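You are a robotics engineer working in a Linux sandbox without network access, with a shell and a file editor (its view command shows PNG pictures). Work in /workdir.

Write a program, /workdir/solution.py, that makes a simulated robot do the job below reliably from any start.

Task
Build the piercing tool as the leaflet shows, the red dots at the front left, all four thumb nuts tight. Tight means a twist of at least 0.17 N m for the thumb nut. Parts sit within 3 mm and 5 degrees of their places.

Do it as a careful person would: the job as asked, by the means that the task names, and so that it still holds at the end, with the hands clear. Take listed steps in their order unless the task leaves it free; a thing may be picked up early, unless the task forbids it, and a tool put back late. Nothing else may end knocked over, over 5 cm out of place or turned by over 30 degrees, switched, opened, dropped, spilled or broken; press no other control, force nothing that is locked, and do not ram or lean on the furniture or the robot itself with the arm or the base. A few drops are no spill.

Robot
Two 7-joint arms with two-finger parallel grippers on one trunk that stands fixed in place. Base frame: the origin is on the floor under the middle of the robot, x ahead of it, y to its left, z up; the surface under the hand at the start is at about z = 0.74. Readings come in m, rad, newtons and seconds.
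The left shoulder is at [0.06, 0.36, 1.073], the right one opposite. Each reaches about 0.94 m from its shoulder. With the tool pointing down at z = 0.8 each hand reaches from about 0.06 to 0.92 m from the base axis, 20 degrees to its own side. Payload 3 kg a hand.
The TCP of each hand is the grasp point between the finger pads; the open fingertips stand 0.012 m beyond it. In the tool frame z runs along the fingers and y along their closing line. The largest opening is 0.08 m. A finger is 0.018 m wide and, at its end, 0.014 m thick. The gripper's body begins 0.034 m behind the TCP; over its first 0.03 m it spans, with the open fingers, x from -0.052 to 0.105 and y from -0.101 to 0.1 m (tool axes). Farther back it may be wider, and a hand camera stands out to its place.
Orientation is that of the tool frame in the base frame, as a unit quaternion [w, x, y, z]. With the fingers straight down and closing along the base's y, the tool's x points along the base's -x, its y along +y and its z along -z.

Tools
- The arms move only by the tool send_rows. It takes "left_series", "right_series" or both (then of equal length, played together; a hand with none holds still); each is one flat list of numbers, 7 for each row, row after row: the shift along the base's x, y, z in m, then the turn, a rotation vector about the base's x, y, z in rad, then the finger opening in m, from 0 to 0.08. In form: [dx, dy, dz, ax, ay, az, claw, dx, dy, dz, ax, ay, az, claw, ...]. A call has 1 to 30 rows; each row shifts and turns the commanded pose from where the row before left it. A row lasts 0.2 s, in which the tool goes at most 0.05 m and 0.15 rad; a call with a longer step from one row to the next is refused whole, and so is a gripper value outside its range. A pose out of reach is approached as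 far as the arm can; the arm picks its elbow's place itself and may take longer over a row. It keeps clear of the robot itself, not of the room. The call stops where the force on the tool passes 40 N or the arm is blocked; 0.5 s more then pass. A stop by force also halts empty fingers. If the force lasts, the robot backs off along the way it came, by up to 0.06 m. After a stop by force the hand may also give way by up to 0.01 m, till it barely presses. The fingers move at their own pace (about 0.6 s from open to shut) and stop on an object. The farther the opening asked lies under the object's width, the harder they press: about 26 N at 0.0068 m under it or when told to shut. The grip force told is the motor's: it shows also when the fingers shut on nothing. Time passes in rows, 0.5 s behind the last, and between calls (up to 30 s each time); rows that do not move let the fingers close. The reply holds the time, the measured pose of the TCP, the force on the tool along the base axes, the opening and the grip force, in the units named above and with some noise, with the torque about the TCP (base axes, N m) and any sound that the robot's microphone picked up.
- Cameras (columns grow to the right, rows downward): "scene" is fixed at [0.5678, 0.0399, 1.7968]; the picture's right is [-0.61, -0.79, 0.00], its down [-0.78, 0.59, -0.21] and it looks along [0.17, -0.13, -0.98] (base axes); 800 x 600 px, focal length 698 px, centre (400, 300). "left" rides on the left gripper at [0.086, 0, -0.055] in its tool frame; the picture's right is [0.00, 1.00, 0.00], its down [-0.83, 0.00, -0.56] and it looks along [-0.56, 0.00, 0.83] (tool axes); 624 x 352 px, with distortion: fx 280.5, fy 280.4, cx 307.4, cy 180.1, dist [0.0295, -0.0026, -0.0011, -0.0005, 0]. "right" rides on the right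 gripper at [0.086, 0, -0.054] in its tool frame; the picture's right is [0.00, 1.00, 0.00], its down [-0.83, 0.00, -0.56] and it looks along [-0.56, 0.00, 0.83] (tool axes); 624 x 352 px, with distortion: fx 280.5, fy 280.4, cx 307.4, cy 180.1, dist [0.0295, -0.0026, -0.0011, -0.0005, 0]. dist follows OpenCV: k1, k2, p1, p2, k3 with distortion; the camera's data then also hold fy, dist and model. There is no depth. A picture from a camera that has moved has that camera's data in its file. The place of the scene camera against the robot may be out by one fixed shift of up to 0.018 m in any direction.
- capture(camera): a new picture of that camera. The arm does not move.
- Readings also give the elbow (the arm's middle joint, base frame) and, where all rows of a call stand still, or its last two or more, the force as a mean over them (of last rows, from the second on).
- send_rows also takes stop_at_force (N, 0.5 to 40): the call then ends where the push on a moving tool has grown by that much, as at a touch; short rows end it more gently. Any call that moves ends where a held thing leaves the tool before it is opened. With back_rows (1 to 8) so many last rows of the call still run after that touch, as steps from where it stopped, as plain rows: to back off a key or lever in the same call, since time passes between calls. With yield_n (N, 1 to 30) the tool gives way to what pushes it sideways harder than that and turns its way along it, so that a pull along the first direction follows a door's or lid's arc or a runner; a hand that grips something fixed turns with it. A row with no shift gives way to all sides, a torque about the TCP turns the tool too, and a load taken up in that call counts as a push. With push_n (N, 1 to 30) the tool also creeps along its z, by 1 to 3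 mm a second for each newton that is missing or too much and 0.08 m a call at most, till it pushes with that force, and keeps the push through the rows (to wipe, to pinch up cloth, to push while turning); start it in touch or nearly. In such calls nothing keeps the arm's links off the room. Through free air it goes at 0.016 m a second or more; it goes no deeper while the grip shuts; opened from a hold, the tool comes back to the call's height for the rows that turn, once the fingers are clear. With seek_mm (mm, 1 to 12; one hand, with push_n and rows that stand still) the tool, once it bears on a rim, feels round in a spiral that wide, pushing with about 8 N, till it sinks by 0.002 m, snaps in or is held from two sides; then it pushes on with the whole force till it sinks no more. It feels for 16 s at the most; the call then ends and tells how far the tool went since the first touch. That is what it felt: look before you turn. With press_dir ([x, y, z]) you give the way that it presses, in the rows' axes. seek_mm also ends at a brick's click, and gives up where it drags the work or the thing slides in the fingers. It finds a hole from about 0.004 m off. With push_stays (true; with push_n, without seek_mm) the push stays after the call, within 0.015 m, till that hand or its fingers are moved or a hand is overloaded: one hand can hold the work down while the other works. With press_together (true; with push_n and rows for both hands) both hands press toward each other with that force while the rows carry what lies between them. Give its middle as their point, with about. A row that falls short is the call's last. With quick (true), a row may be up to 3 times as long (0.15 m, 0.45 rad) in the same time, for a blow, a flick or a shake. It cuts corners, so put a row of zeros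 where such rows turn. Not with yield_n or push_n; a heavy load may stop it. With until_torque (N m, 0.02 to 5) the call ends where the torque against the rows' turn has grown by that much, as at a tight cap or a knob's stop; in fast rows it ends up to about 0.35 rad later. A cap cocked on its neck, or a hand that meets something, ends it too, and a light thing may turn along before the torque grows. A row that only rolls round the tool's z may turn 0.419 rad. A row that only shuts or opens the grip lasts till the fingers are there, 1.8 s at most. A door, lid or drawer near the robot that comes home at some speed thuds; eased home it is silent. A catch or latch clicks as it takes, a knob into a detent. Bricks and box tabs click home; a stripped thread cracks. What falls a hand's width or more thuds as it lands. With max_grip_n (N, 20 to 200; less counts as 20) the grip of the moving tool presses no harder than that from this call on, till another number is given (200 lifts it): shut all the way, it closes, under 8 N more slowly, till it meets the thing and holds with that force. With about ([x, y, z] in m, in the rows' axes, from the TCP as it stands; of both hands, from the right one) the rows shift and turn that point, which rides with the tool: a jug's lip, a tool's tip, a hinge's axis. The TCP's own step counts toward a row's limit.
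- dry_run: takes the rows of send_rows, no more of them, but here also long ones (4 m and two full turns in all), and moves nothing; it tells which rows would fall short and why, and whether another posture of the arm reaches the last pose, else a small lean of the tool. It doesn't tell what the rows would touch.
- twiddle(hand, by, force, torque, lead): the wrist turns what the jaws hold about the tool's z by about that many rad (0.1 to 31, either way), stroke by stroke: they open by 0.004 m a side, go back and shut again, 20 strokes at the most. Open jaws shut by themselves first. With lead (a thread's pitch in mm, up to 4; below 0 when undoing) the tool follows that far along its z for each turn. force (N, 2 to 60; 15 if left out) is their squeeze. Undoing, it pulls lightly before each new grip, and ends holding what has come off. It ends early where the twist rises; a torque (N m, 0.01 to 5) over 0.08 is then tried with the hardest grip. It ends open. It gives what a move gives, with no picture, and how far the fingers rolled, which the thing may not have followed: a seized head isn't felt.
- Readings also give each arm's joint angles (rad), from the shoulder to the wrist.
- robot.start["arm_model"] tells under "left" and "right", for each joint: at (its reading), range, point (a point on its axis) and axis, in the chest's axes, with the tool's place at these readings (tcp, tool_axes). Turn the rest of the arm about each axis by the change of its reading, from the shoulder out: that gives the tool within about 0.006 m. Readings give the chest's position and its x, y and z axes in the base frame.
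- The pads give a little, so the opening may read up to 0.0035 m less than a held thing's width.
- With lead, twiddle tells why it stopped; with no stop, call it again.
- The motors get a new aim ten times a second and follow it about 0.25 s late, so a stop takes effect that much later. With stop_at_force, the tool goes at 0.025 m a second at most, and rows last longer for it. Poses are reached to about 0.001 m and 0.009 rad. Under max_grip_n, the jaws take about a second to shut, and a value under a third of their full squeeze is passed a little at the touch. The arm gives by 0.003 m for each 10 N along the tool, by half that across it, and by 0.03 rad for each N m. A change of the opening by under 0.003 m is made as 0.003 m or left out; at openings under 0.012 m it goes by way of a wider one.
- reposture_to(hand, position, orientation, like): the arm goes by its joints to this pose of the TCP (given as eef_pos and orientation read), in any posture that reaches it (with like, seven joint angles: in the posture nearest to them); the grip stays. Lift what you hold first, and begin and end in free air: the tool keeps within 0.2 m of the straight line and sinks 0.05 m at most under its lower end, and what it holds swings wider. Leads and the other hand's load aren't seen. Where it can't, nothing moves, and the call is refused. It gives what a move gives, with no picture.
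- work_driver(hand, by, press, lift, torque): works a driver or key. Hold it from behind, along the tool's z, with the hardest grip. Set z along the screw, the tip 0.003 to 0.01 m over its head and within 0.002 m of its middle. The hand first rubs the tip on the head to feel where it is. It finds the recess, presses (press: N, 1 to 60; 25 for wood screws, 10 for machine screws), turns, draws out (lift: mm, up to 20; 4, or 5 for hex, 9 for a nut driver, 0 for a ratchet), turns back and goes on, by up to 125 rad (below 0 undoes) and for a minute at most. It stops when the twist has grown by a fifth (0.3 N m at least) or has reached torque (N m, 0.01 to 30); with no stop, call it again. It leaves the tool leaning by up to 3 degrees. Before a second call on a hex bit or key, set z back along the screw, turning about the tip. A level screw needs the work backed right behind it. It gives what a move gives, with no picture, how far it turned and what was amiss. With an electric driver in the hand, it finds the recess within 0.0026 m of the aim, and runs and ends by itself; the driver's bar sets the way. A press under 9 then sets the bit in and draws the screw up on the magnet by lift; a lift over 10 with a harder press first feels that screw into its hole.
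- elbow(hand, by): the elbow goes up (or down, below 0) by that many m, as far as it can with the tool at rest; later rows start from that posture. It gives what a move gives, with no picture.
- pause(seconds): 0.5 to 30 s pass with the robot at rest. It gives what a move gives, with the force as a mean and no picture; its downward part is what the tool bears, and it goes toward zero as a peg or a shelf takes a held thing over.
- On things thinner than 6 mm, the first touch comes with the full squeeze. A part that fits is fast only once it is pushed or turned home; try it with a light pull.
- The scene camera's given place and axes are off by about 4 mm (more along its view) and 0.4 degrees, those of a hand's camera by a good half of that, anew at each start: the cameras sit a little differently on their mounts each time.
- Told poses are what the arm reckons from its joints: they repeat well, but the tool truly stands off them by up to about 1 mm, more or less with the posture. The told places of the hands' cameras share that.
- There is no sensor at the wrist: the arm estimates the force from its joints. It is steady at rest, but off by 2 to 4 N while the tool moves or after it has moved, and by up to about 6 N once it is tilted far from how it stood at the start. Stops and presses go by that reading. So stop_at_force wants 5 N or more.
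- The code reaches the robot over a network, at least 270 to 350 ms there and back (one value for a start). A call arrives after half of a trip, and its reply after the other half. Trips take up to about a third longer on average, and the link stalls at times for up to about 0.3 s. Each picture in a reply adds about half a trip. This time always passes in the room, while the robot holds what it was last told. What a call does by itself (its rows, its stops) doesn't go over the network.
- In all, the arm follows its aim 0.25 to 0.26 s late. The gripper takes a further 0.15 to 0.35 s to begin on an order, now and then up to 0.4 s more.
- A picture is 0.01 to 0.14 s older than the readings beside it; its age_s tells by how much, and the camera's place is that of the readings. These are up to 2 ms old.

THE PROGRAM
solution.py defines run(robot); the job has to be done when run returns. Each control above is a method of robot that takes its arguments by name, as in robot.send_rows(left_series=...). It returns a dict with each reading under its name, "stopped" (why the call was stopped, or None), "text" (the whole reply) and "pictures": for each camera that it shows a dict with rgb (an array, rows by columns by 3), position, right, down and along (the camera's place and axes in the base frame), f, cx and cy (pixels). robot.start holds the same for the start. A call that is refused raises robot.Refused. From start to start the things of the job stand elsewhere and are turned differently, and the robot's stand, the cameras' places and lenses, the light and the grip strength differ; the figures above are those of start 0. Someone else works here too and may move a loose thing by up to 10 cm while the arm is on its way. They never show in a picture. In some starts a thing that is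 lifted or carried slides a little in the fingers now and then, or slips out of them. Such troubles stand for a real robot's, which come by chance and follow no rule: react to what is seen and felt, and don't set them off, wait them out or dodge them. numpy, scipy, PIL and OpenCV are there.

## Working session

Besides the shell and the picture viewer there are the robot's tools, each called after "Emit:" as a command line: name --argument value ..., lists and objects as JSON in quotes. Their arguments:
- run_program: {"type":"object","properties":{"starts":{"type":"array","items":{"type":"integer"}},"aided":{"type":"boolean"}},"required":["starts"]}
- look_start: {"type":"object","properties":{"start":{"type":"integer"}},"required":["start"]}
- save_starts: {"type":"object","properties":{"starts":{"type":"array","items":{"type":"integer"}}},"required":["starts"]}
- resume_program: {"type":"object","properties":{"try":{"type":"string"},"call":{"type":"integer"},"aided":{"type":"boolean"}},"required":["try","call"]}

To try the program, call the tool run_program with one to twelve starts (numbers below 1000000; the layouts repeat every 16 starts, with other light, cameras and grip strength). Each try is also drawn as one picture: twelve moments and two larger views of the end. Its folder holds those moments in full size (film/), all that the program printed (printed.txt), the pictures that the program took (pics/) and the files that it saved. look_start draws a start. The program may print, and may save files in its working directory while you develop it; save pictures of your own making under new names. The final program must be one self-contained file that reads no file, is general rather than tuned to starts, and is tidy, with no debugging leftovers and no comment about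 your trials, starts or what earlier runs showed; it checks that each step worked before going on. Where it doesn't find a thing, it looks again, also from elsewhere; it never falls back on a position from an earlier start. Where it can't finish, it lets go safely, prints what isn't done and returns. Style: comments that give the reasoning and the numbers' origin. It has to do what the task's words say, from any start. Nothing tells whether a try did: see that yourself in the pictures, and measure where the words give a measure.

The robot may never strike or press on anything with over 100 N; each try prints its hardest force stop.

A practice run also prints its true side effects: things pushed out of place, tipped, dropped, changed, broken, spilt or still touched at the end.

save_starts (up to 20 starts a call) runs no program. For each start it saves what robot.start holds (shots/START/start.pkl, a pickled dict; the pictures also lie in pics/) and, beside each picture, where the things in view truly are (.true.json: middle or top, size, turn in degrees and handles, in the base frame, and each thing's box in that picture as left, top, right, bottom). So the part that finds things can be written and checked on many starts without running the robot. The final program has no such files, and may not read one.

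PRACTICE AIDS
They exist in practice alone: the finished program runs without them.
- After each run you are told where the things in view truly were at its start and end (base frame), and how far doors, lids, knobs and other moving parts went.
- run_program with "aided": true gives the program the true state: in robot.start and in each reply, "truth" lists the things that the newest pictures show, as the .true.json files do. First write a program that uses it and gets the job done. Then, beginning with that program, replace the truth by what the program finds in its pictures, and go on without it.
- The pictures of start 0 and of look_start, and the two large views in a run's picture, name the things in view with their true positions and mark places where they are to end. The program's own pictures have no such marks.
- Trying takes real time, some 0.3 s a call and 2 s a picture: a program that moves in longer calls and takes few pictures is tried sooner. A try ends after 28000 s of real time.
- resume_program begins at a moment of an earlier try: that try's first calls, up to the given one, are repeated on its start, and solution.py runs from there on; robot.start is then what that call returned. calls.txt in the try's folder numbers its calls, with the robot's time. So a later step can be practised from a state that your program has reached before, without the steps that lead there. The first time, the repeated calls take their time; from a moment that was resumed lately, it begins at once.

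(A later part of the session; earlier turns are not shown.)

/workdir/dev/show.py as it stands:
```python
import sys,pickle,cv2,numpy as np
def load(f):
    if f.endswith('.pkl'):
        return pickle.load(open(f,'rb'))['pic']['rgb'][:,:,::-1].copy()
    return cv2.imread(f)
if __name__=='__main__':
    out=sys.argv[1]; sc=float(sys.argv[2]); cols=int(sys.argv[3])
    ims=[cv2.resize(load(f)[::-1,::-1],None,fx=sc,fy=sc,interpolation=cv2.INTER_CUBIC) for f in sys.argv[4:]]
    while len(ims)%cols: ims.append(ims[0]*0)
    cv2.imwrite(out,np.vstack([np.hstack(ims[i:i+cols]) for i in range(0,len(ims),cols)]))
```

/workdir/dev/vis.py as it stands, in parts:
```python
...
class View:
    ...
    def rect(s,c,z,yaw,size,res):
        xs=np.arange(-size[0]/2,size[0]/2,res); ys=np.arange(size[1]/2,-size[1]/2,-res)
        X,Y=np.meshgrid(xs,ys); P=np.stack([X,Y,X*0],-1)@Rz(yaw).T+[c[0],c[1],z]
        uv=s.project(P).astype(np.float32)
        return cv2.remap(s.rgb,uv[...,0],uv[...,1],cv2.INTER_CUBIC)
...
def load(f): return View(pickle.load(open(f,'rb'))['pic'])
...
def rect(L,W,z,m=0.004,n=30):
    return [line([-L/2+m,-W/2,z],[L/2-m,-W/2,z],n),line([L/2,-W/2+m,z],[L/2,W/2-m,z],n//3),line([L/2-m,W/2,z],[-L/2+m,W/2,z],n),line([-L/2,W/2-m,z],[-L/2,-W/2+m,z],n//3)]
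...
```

```bash
cd /workdir; ls; ls dev runs shots; cat dev/base.py; cat dev/vis.py
```

```text
dev
pics
runs
shots
solution.py
start0
v
dev:
base.py
cal.npy
cal6.npy
cal9.npy
g1.py
g2.py
g3.py
g4.py
show.py
vis.py

runs:
002_start0
003_start0
004_start0
005_start0
006_start0
007_start9

shots:
0
1
10
11
12
13
14
15
2
3
4
5
6
7
8
9
import numpy as np, cv2, pickle, os, time
from scipy.spatial.transform import Rotation as Rot
DOWN=np.diag([-1.,1.,-1.])
def Rz(a): return Rot.from_rotvec([0,0,a]).as_matrix()
def Ry(a): return Rot.from_rotvec([0,a,0]).as_matrix()
def Rx(a): return Rot.from_rotvec([a,0,0]).as_matrix()
def q2R(q): return Rot.from_quat([q[1],q[2],q[3],q[0]]).as_matrix()
def ori(yaw,tilt=0): return Rz(np.radians(yaw))@Ry(-np.radians(tilt))@DOWN
CAM=np.array([0.086,0,-0.055]); LOOK=np.array([-0.563,0,0.826])
class B:
    def __init__(s,robot):
        s.r=robot; s.last=robot.start; s.n=0
        s.w={h:robot.start[h+'_gripper_width'] for h in('left','right')}
        s.cmd={h:s.pose(h) for h in('left','right')}
    def pose(s,h): return np.array(s.last[h+'_eef_pos']),q2R(s.last[h+'_orientation'])
    def move(s,h,p,R=None,w=None,step=0.04,quiet=False,**kw):
        p0,R0=s.cmd[h]; p=np.array(p,float)
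        R=R0 if R is None else R
        if w is not None: s.w[h]=w
        d=np.array(p)-p0; rv=Rot.from_matrix(R@R0.T).as_rotvec()
        n=int(max(1,np.ceil(np.linalg.norm(d)/step),np.ceil(np.linalg.norm(rv)/0.14)))
        rows=[list(d/n)+list(rv/n)+[min(0.08,s.w[h])]]*n
        s.cmd[h]=(p,R)
        for i in range(0,n,30):
            s.last=s.r.send_rows(**{h+'_series':[float(x) for r in rows[i:i+30] for x in r]},**kw)
            if s.last['stopped']: break
        err=s.pose(h)[0]-p
        if s.last['stopped'] or np.linalg.norm(err)>0.005: s.cmd[h]=s.pose(h)
        if not quiet: print('move',h,np.round(p,4),'err',np.round(err*1000,1),np.round(Rot.from_matrix(s.pose(h)[1]@R.T).as_rotvec()*1000),s.last['stopped'],s.last[h+'_wrist_force'],s.last[h+'_gripper_width'])
        return s.last
    def view(s,h,target,yaw,tilt,dist,name):
        R=ori(yaw,tilt); p=np.array(target)-R@(CAM+LOOK*dist)
        r=s.r.dry_run
        s.move(h,p,R); return s.cap(h,name)
    def cap(s,c,name):
        r=s.r.capture(camera=c)
        pic=r['pictures'][c]
        d=dict(pic=pic,read={k:v for k,v in {**s.last,**r}.items() if k not in('pictures',)})
        pickle.dump(d,open(f'{name}.pkl','wb'))
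        return pic
import numpy as np, cv2, pickle
from scipy.spatial.transform import Rotation as Rot
from scipy.optimize import least_squares
def Rz(a): return Rot.from_rotvec([0,0,a]).as_matrix()
class View:
    def __init__(s,pic):
        s.rgb=pic['rgb']; s.p0=np.array(pic['position'],float)
        R=np.stack([pic['right'],pic['down'],pic['along']],1).astype(float)
        u,_,vt=np.linalg.svd(R); s.R0=u@vt
        s.fx=pic['f']; s.fy=pic.get('fy',pic['f']); s.cx=pic['cx']; s.cy=pic['cy']; s.dist=np.array(pic.get('dist',[0]*5),float)
        s.img=cv2.GaussianBlur((s.rgb.astype(np.float32)/255),(0,0),0.6)
        s.set(np.zeros(6))
    def set(s,c):
        s.p=s.p0+s.R0@c[:3]; s.R=s.R0@Rot.from_rotvec(c[3:6]).as_matrix(); s.k=np.zeros(3) if len(c)<9 else c[6:9]
    def project(s,P):
        q=(P-s.p)@s.R; x=q[...,0]/q[...,2]; y=q[...,1]/q[...,2]
        k1,k2,p1,p2,k3=s.dist; r2=x*x+y*y; g=1+r2*(k1+r2*(k2+r2*k3))
        xd=x*g+2*p1*x*y+p2*(r2+2*x*x); yd=y*g+p1*(r2+2*y*y)+2*p2*x*y
        return np.stack([s.fx*(1+s.k[0])*xd+s.cx+s.k[1],s.fy*(1+s.k[0])*yd+s.cy+s.k[2]],-1)
    def rect(s,c,z,yaw,size,res):
        xs=np.arange(-size[0]/2,size[0]/2,res); ys=np.arange(size[1]/2,-size[1]/2,-res)
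        X,Y=np.meshgrid(xs,ys); P=np.stack([X,Y,X*0],-1)@Rz(yaw).T+[c[0],c[1],z]
        uv=s.project(P).astype(np.float32)
        return cv2.remap(s.rgb,uv[...,0],uv[...,1],cv2.INTER_CUBIC)
    def edges(s,P,T,reach):
        uv=s.project(P); t=s.project(P+T*1e-4)-uv; t/=np.linalg.norm(t,axis=1,keepdims=True)+1e-12
        n=np.stack([t[:,1],-t[:,0]],1)
        o=np.arange(-reach-1,reach+1.01,0.25)
        prof=0
        for a in(-1,0,1):
            g=(uv[:,None]+n[:,None]*o[None,:,None]+a*t[:,None]).astype(np.float32)
            prof=prof+cv2.remap(s.img,g[...,0],g[...,1],cv2.INTER_CUBIC)/3
        d=np.linalg.norm(prof[:,4:]-prof[:,:-4],axis=2); oo=o[2:-2]
        i=np.argmax((d*np.exp(-0.5*(oo/(reach*1.0))**2))[:,1:-1],1)+1; k=np.arange(len(P))
        a,b,c=d[k,i-1],d[k,i],d[k,i+1]
        off=oo[i]+np.clip(0.125*(a-c)/np.minimum(a-2*b+c,-1e-9),-.5,.5)
        h,w=s.rgb.shape[:2]
        ok=(uv[:,0]>3)&(uv[:,0]<w-4)&(uv[:,1]>3)&(uv[:,1]<h-4)&(b>0.008)&(np.abs(off)<reach)
        return uv+n*off[:,None],n,ok,b
def load(f): return View(pickle.load(open(f,'rb'))['pic'])
def circle(x,y,z,r,n=32):
    a=np.arange(n)*2*np.pi/n
    return np.stack([x+r*np.cos(a),y+r*np.sin(a),z+0*a],1),np.stack([-np.sin(a),np.cos(a),0*a],1)
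def line(a,b,n):
    a=np.array(a,float);b=np.array(b,float)
    return a+(b-a)*np.linspace(0,1,n)[:,None],np.tile((b-a)/np.linalg.norm(b-a),(n,1))
def rect(L,W,z,m=0.004,n=30):
    return [line([-L/2+m,-W/2,z],[L/2-m,-W/2,z],n),line([L/2,-W/2+m,z],[L/2,W/2-m,z],n//3),line([L/2-m,W/2,z],[-L/2+m,W/2,z],n),line([-L/2,W/2-m,z],[-L/2,-W/2+m,z],n//3)]
def sil(x,y,z0,z1,r,eye,n=10):
    d=np.array([eye[0]-x,eye[1]-y]); D=np.linalg.norm(d); a=np.arctan2(d[1],d[0]); b=np.arccos(min(1,r/D))
    return [line([x+r*np.cos(a+s*b),y+r*np.sin(a+s*b),z0],[x+r*np.cos(a+s*b),y+r*np.sin(a+s*b),z1],n) for s in(1,-1)]
def cat(l): return np.vstack([a for a,b in l]),np.vstack([b for a,b in l])
def bundle(views,model,par,free,cal=None,freecal=False,reaches=(6,4,3,2,1.5,1.5)):
    par=dict(par); cal=np.zeros(9) if cal is None else cal.copy()
    def pts(v,p):
        R=Rz(p['yaw']); t=np.array([p['x'],p['y'],p['z']]); P,T=cat(model(p,R.T@(v.p-t)))
        return P@R.T+t,T@R.T
    for reach in reaches:
        M=[]
        for v in views:
            v.set(cal); M.append(v.edges(*pts(v,par),reach))
        def res(x):
            p={**par,**dict(zip(free,x))}; c=cal.copy()
            if freecal: c[:freecal]=x[len(free):]
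            r=[]
            for v,(q,n,ok,b) in zip(views,M):
                v.set(c); r.append((((v.project(pts(v,p)[0])-q)*n).sum(1))[ok])
            return np.concatenate(r)
        x0=np.r_[[par[k] for k in free],cal[:freecal] if freecal else []]
        s=least_squares(res,x0,loss='cauchy',f_scale=reach/4,x_scale='jac',max_nfev=15)
        par.update(zip(free,s.x))
        if freecal: cal[:freecal]=s.x[len(free):]
    for v in views: v.set(cal)
    print('rms %.2f'%np.median(np.abs(s.fun)),'n',len(s.fun),' '.join('%s=%.2f'%(k,par[k]*(1000 if k!='yaw' else 57.296)) for k in free),np.round(cal[:freecal]*1000,2) if freecal else '')
    return par,cal,pts
def draw(v,P,sc=4,pad=12):
    uv=v.project(P); h,w=v.rgb.shape[:2]
    a=np.clip(uv.min(0)-pad,0,[w,h]).astype(int); b=np.clip(uv.max(0)+pad,0,[w,h]).astype(int)
    im=cv2.resize(v.rgb[a[1]:b[1],a[0]:b[0],::-1],None,fx=sc,fy=sc,interpolation=cv2.INTER_CUBIC)
    for q in uv: cv2.circle(im,tuple(np.round((q-a+0.5)*sc-0.5).astype(int)),1,(255,0,255),-1)
    return im[::-1,::-1]
def sheet(ims,fn,W=1500):
    rows=[];cur=[];w=0
    for im in ims:
        im=im[:,:W]
        if w+im.shape[1]>W and cur: rows.append(cur);cur=[];w=0
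        cur.append(im);w+=im.shape[1]
    rows.append(cur)
    out=[]
    for r in rows:
        H=max(i.shape[0] for i in r); o=np.zeros((H,W,3),np.uint8); x=0
        for i in r: o[:i.shape[0],x:x+i.shape[1]]=i; x+=i.shape[1]
        out.append(o)
    cv2.imwrite(fn,np.vstack(out))
```

```bash
cd /workdir; cat solution.py | tail -60; cat shots/0/pics/000_scene.true.json | head -120; ls shots/0 shots/0/pics
```

```text
        if w is not None: s.w[h]=w
        d=np.array(p)-p0; rv=Rot.from_matrix(R@R0.T).as_rotvec()
        n=int(max(1,np.ceil(np.linalg.norm(d)/step),np.ceil(np.linalg.norm(rv)/0.14)))
        rows=[list(d/n)+list(rv/n)+[min(0.08,s.w[h])]]*n
        s.cmd[h]=(p,R)
        for i in range(0,n,30):
            s.last=s.r.send_rows(**{h+'_series':[float(x) for r in rows[i:i+30] for x in r]},**kw)
            if s.last['stopped']: break
        err=s.pose(h)[0]-p
        if s.last['stopped'] or np.linalg.norm(err)>0.005: s.cmd[h]=s.pose(h)
        if not quiet: print('move',h,np.round(p,4),'err',np.round(err*1000,1),np.round(Rot.from_matrix(s.pose(h)[1]@R.T).as_rotvec()*1000),s.last['stopped'],s.last[h+'_wrist_force'],s.last[h+'_gripper_width'])
        return s.last
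    def view(s,h,target,yaw,tilt,dist,name):
        R=ori(yaw,tilt); p=np.array(target)-R@(CAM+LOOK*dist)
        r=s.r.dry_run
        s.move(h,p,R); return s.cap(h,name)
    def cap(s,c,name):
        r=s.r.capture(camera=c)
        pic=r['pictures'][c]
        d=dict(pic=pic,read={k:v for k,v in {**s.last,**r}.items() if k not in('pictures',)})
        pickle.dump(d,open(f'{name}.pkl','wb'))
        return pic
def run(robot):
    b=B(robot)
    def T(n):
        r=robot.capture(camera='scene'); l=[t for t in r['truth'] if t['name'].endswith(n)]; print([(t['name'],t['centre'],t['yaw'],t['tilt']) for t in l]); return l
    tr={t['name']:t for t in robot.start['truth']}
    c=np.array(tr['die plate']['centre']); 
    b.move('left',[0.5,0.4,1.05],quiet=True)
    b.move('right',[0.7,-0.35,0.95],ori(100),w=0,quiet=True);b.move('right',[0.8,-0.35,0.92],ori(180,-20),quiet=True)
    R=ori(180,-35)
    b.move('right',[c[0]-0.016,c[1],0.85],R,quiet=True); b.move('right',[c[0]-0.016,c[1],0.78],R,quiet=True); 
    b.move('right',[c[0]-0.016,c[1],0.76],R,step=0.001,stop_at_force=6)
    p=b.pose('right')[0]; b.cmd['right']=(p.copy(),R)
    for dz in (0.002,0.005,0.008):
        b.move('right',p-[0,0,dz],R)
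        for k in range(2):
            p[0]-=0.005; b.move('right',p-[0,0,dz],R,step=0.002)
        T('die plate')
    b.move('right',p+[0,0,0.05],R,quiet=True)
    b.move('right',[0.7,-0.35,0.95],ori(100),quiet=True);b.move('right',[0.5,-0.4,1.05],ori(0),quiet=True)
    c=np.array(tr['small punch']['centre']); a=np.arctan2(c[1]-.36,c[0]-.06); u=np.array([np.cos(a),np.sin(a),0])
    b.move('left',[0.7,0.3,0.97],ori(-100),w=0,quiet=True);b.move('left',[0.8,0.2,0.93],ori(np.degrees(a)-180,-20),quiet=True)
    R=ori(np.degrees(a)-180,-35)
    q=c-u*0.021
    b.move('left',[*(q-u*0.02)[:2],0.85],R,quiet=True); b.move('left',[*q[:2],0.80],R,quiet=True); 
    b.move('left',[*q[:2],0.785],R,step=0.001,stop_at_force=6)
    p=b.pose('left')[0]; b.cmd['left']=(p.copy(),R)
    for dz in (0.001,0.003):
        b.move('left',p-[0,0,dz],R)
        for k in range(2):
            p-=0.004*u; b.move('left',p-[0,0,dz],R,step=0.002)
        b.cap('left','s'); T('punch')
    b.move('left',p+[0,0,0.07],R,w=0.03,quiet=True)
    c=np.array([t for t in T('punch') if 'small' in t['name']][0]['centre'])
    b.move('left',[*c[:2],0.85],R,quiet=True);b.move('left',[*c[:2],0.80],R,step=0.01,quiet=True);b.move('left',[*c[:2],0.80],R,w=0)
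    for k in range(1,5):
        b.move('left',np.r_[c[:2],0.80]-u*0.01*k,R,step=0.003)
    b.cap('left','s2');T('punch')
    b.move('left',b.cmd['left'][0],w=0.03); b.move('left',b.cmd['left'][0]+[0,0,0.1],quiet=True);T('punch')
{"time_s": 0.0, "things": [{"name": "bolster", "centre": [0.793, -0.109, 0.796], "size": [0.236, 0.084, 0.112], "yaw": -82.0, "tilt": 0, "foot_top_z": [0.74, 0.852], "box": [314, 201, 457, 341]}, {"name": "die plate", "centre": [0.901, -0.27, 0.747], "size": [0.126, 0.044, 0.014], "yaw": -92.0, "tilt": 0, "foot_top_z": [0.74, 0.754], "box": [387, 130, 464, 195]}, {"name": "small die button", "centre": [0.678, 0.186, 0.751], "size": [0.014, 0.014, 0.022], "yaw": -86.0, "tilt": 0, "foot_top_z": [0.74, 0.762], "box": [268, 443, 280, 453]}, {"name": "small punch", "centre": [0.881, 0.172, 0.773], "size": [0.014, 0.014, 0.055], "yaw": -118.0, "tilt": 0, "foot_top_z": [0.746, 0.801], "box": [192, 324, 205, 335]}, {"name": "medium die button", "centre": [0.754, 0.067, 0.751], "size": [0.016, 0.016, 0.022], "yaw": -124.0, "tilt": 0, "foot_top_z": [0.74, 0.762], "box": [303, 353, 316, 365]}, {"name": "medium punch", "centre": [0.857, 0.128, 0.773], "size": [0.016, 0.016, 0.055], "yaw": -118.0, "tilt": 0, "foot_top_z": [0.746, 0.801], "box": [225, 318, 239, 331]}, {"name": "large die button", "centre": [0.782, 0.107, 0.751], "size": [0.02, 0.02, 0.022], "yaw": -69.0, "tilt": 0, "foot_top_z": [0.74, 0.762], "box": [269, 353, 285, 367]}, {"name": "large punch", "centre": [0.904, 0.216, 0.773], "size": [0.018, 0.018, 0.055], "yaw": -118.0, "tilt": 0, "foot_top_z": [0.746, 0.801], "box": [156, 328, 173, 341]}, {"name": "spacer", "centre": [0.608, -0.054, 0.746], "size": [0.019, 0.019, 0.012], "yaw": -90.0, "tilt": 0, "foot_top_z": [0.74, 0.752], "box": [425,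 381, 437, 394]}, {"name": "spacer", "centre": [0.679, 0.127, 0.746], "size": [0.019, 0.019, 0.012], "yaw": -55.0, "tilt": 0, "foot_top_z": [0.74, 0.752], "box": [300, 417, 313, 430]}, {"name": "stripper plate", "centre": [0.75, -0.371, 0.745], "size": [0.126, 0.04, 0.01], "yaw": -88.0, "tilt": 0, "foot_top_z": [0.74, 0.75], "box": [495, 164, 570, 230]}, {"name": "die spring", "centre": [0.624, 0.12, 0.77], "size": [0.03, 0.03, 0.061], "yaw": -118.0, "tilt": 0, "foot_top_z": [0.74, 0.801], "box": [318, 439, 342, 460]}, {"name": "die spring", "centre": [0.719, 0.175, 0.77], "size": [0.03, 0.03, 0.061], "yaw": -81.0, "tilt": 0, "foot_top_z": [0.74, 0.801], "box": [247, 409, 276, 431]}, {"name": "punch holder", "centre": [0.767, -0.509, 0.761], "size": [0.232, 0.044, 0.042], "yaw": -16.0, "tilt": 0, "foot_top_z": [0.74, 0.782], "box": [551, 75, 633, 208]}, {"name": "backing plate", "centre": [0.654, -0.356, 0.75], "size": [0.126, 0.04, 0.019], "yaw": -126.0, "tilt": 0, "foot_top_z": [0.74, 0.759], "box": [523, 233, 607, 262]}, {"name": "thumb nut", "centre": [0.703, -0.031, 0.747], "size": [0.025, 0.025, 0.015], "yaw": -60.0, "tilt": 0, "foot_top_z": [0.74, 0.755], "box": [373, 338, 389, 355]}]}shots/0:
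pics
start.pkl

shots/0/pics:
000_left.json
000_left.png
000_left.true.json
000_right.json
000_right.png
000_right.true.json
000_scene.json
000_scene.png
000_scene.true.json
```

View /workdir/start0/pics/000_scene.png

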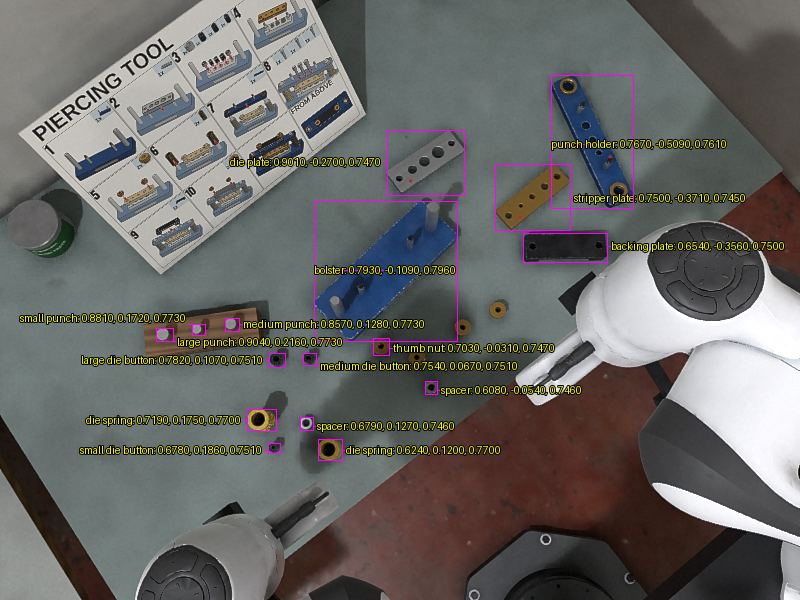

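```bash
cd /workdir; python3 -c "
import pickle
s=pickle.load(open('shots/0/start.pkl','rb'))
print([k for k in s])
for h in ('left','right'):
    m=s['arm_model'][h]
    for k,v in m.items():
        if isinstance(v,list) and isinstance(v[0],dict):
            for j in v: print(h,j)
        else: print(h,k,v)
print(s['text'][:1500])
print({k:(v if k!='rgb' else v.shape) for k,v in s['pictures']['left'].items()})
"; head -c 1500 runs/007_start9/calls.txt; tail -3 runs/007_start9/calls.txt; ls v | head -80
```

```text
['stopped', 'text', 'time_s', 'left_eef_pos', 'left_orientation', 'left_wrist_force', 'left_ft_torque', 'left_gripper_width', 'left_grip_force', 'left_joint angles', 'left_elbow', 'right_eef_pos', 'right_orientation', 'right_wrist_force', 'right_ft_torque', 'right_gripper_width', 'right_grip_force', 'right_joint angles', 'right_elbow', 'chest position', 'chest axes', 'pictures', 'arm_model']
left at [0.15237, 0.03159, 0.10769, 2.22355, -0.00471, 0.88715, 0.26267]
left range [[-2.86234, 2.86234], [-1.72788, 1.72788], [-2.86234, 2.86234], [0.10472, 3.03687], [-2.86234, 2.86234], [-0.57596, 3.12414], [-3.64774, 2.07694]]
left point [[0.06, 0.36, 0.0], [0.06, 0.36, 0.0], [0.0699, 0.3585, 0.3158], [0.1495, 0.3373, 0.3133], [0.4874, 0.2468, 0.1345], [0.4874, 0.2468, 0.1345], [0.5723, 0.2239, 0.0275]]
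left axis [[0.0, 0.0, -1.0], [0.1518, 0.9884, 0.0], [-0.0312, 0.0048, -0.9995], [0.2571, 0.9664, -0.0034], [-0.7484, 0.2013, 0.632], [0.26, 0.9656, 0.0003], [0.0003, -0.0004, 1.0]]
left slides [False, False, False, False, False, False, False]
left tcp [0.5723, 0.224, -0.0725]
left tool_axes [[-1.0, 0.0005, 0.0003], [0.0005, 1.0, 0.0004], [-0.0003, 0.0004, -1.0]]
right at [0.24714, -0.14573, 0.09477, 2.19685, 0.01553, 1.08996, 0.33423]
right range [[-2.86234, 2.86234], [-1.72788, 1.72788], [-2.86234, 2.86234], [0.10472, 3.03687], [-2.86234, 2.86234], [-0.57596, 3.12414], [-3.64774, 2.07694]]
right point [[0.06, -0.36, 0.0], [0.06, -0.36, 0.0], [0.0155, -0.3712, 0.3127], [0.0924, -0.3438, 0.3246], [0.4497, -0.2186, 0.2201], [0.4497, -0.2186, 0.2201], [0.5328, -0.1898, 0.1131]]
right axis [[0.0, 0.0, 1.0], [-0.2446, 0.9696, 0.0], [-0.1408, -0.0355, 0.9894], [-0.3342, 0.9424, -0.0137], [0.8377, 0.2904, -0.4626], [-0.3275, 0.9449, 0.0], [-0.0001, 0.0, -1.0]]
right slides [False, False, False, False, False, False, False]
right tcp [0.5328, -0.1898, 0.0131]
right tool_axes [[-1.0, 0.0005, 0.0001], [0.0005, 1.0, 0.0], [-0.0001, 0.0, -1.0]]
time_s: 0.0
left_eef_pos: [0.5725, 0.2238, 1.0004]
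left_orientation: [0.0, 0.0, 1.0, 0.0]
left_wrist_force: [0.0, 0.0, 0.0]
left_ft_torque: [0.0, 0.0, 0.0]
left_gripper_width: 0.0799
left_grip_force: 0.0
left_joint angles: [0.152, 0.031, 0.108, 2.224, -0.005, 0.887, 0.262]
left_elbow: [0.1498, 0.3372, 1.3862]
right_eef_pos: [0.5325, -0.19, 1.086]
right_orientation: [0.0, 0.001, 1.0, 0.0]
right_wrist_force: [0.0, 0.0, 0.0]
right_ft_torque: [0.0, 0.0, 0.0]
right_gripper_width: 0.0799
right_grip_force: 0.0
right_joint angles: [0.248, -0.145, 0.094, 2.197, 0.016, 1.091, 0.333]
right_elbow: [0.0921, -0.344, 1.3981]
chest position: [0.0001, 0.0, 1.073]
chest axes: [[1.0, -0.0004, 0.0], [0.0004, 1.0, 0.0], [0.0, 0.0, 1.0]]
{'position': array([0.488 , 0.2245, 1.0548]), 'right': array([ 2.6e-03,  1.0e+00, -4.0e-04]), 'down': array([ 0.8265, -0.0018,  0.5629]), 'along': array([ 0.5629, -0.0017, -0.8265]), 'f': 280.5, 'cx': 307.4, 'cy': 180.1, 'fy': 280.4, 'dist': array([ 0.0295, -0.0026, -0.0011, -0.0005,  0.    ]), 'model': 'radial', 'age_s': 0.078, 'rgb': (352, 624, 3)}
1 2.7 s send_rows
2 6.1 s send_rows
3 9.1 s send_rows
4 10.9 s send_rows
5 12.2 s send_rows
6 16.5 s send_rows
7 17.6 s send_rows
8 19.1 s send_rows
9 20.5 s send_rows
10 20.9 s capture
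11 22.0 s send_rows
12 23.5 s send_rows
13 25.3 s send_rows
14 25.6 s capture
15 26.8 s send_rows
16 28.8 s send_rows
17 30.4 s send_rows
18 30.7 s capture
19 32.2 s send_rows
20 35.4 s send_rows
21 38.8 s send_rows
22 43.0 s send_rows
23 46.4 s send_rows
24 48.6 s send_rows
25 50.6 s send_rows
26 54.6 s send_rows
27 55.6 s send_rows
28 56.8 s send_rows
29 58.0 s send_rows
30 58.3 s capture
31 58.9 s capture
32 60.1 s send_rows
33 61.3 s send_rows
34 62.5 s send_rows
35 62.9 s capture
36 63.4 s capture
37 65.2 s send_rows
38 65.5 s capture
39 66.8 s send_rows
40 68.7 s send_rows
41 70.2 s send_rows
42 71.9 s send_rows
43 73.5 s send_rows
44 75.1 s send_rows
45 76.7 s send_rows
46 77.1 s capture
47 77.5 s capture
48 78.9 s send_rows
49 80.3 s send_rows
50 80.6 s capture
48 78.9 s send_rows
49 80.3 s send_rows
50 80.6 s capture
a.png
b.png
c.png
leaf.png
scene0.png
scene1.png
scene2.png
scene3.png
```

```bash
cd /workdir; cat > dev/lay.py <<'E'
import json,glob,numpy as np,cv2,pickle,sys
sys.path.insert(0,'dev')
from vis import View
ims=[]
for s in range(16):
    st=pickle.load(open(f'shots/{s}/start.pkl','rb'))
    v=View(st['pictures']['scene'])
    im=v.rect([0.80,-0.13],0.75,-np.pi/2,[1.0,0.56],0.002)
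    im=im[...,::-1].copy(); cv2.putText(im,str(s),(5,20),0,0.7,(0,0,255),2)
    ims.append(im)
cv2.imwrite('v/lay_all.png',np.vstack([np.hstack(ims[i:i+4]) for i in range(0,16,4)]))
E
python3 dev/lay.py
```

```text
(no output)
```

View /workdir/v/lay_all.png

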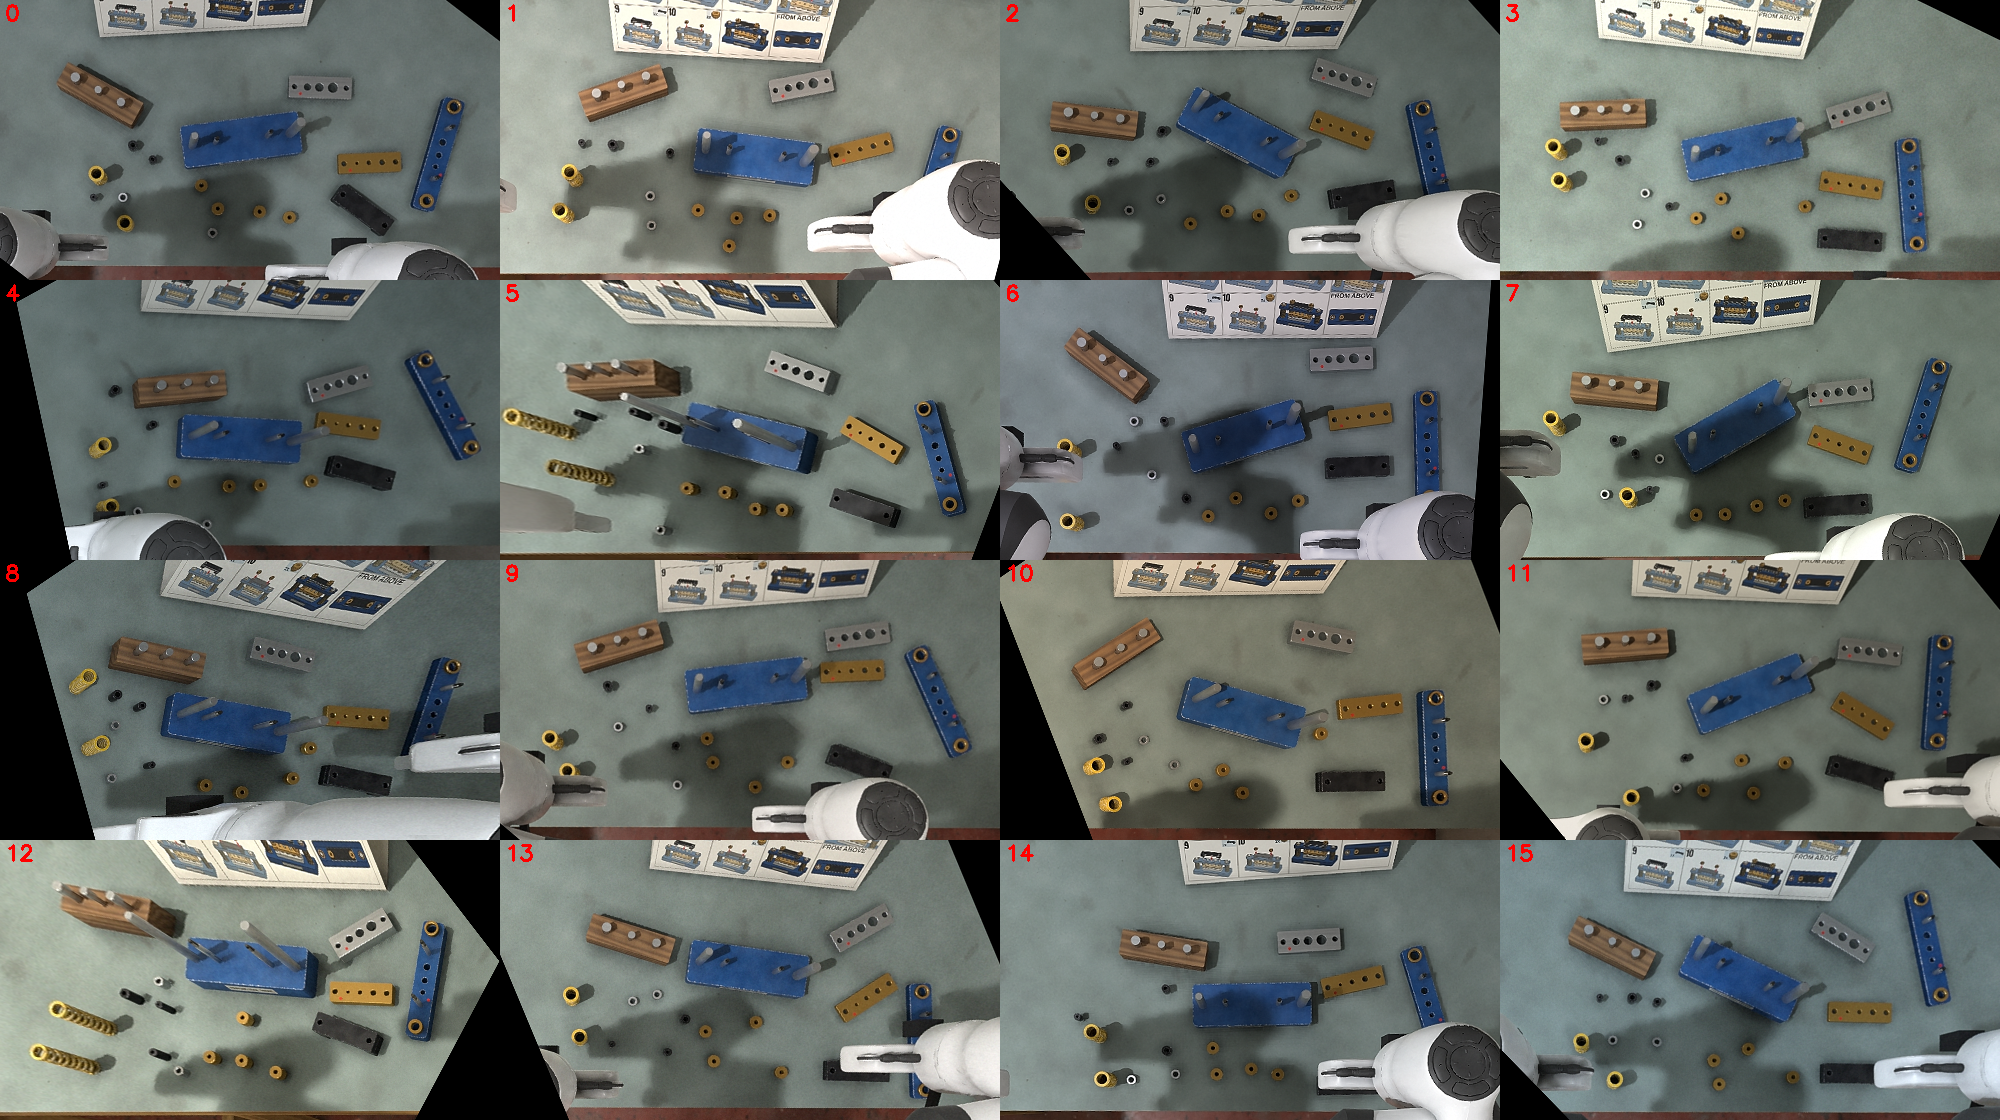

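```bash
cd /workdir; ls runs/007_start9 runs/007_start9/pics; cat runs/007_start9/pics/*right.json | head -c 900; echo; mkdir -p src; python3 dev/show.py v/a.png 1 3 $(ls runs/004_start0/*.pkl | awk 'NR%4==1' | head -9); ls runs/004_start0/*.pkl | wc -l
```

```text
runs/007_start9:
calls.txt
film
film.png
pics
printed.txt
s.pkl
s2.pkl
solution.py

runs/007_start9/pics:
000_left.json
000_left.png
000_right.json
000_right.png
000_scene.json
000_scene.png
013_scene.json
013_scene.png
017_scene.json
017_scene.png
021_scene.json
021_scene.png
036_left.json
036_left.png
037_scene.json
037_scene.png
041_left.json
041_left.png
042_scene.json
042_scene.png
044_scene.json
044_scene.png
053_left.json
053_left.png
055_scene.json
055_scene.png
058_scene.json
058_scene.png
{"position": [0.4659, -0.1932, 1.0451], "right": [-0.0014, 1.0, -0.0008], "down": [0.8271, 0.0016, 0.5621], "along": [0.5621, 0.0002, -0.8271], "f": 280.5, "cx": 307.4, "cy": 180.1, "fy": 280.4, "dist": [0.0295, -0.0026, -0.0011, -0.0005, 0], "model": "radial", "age_s": 0.037}
41
```

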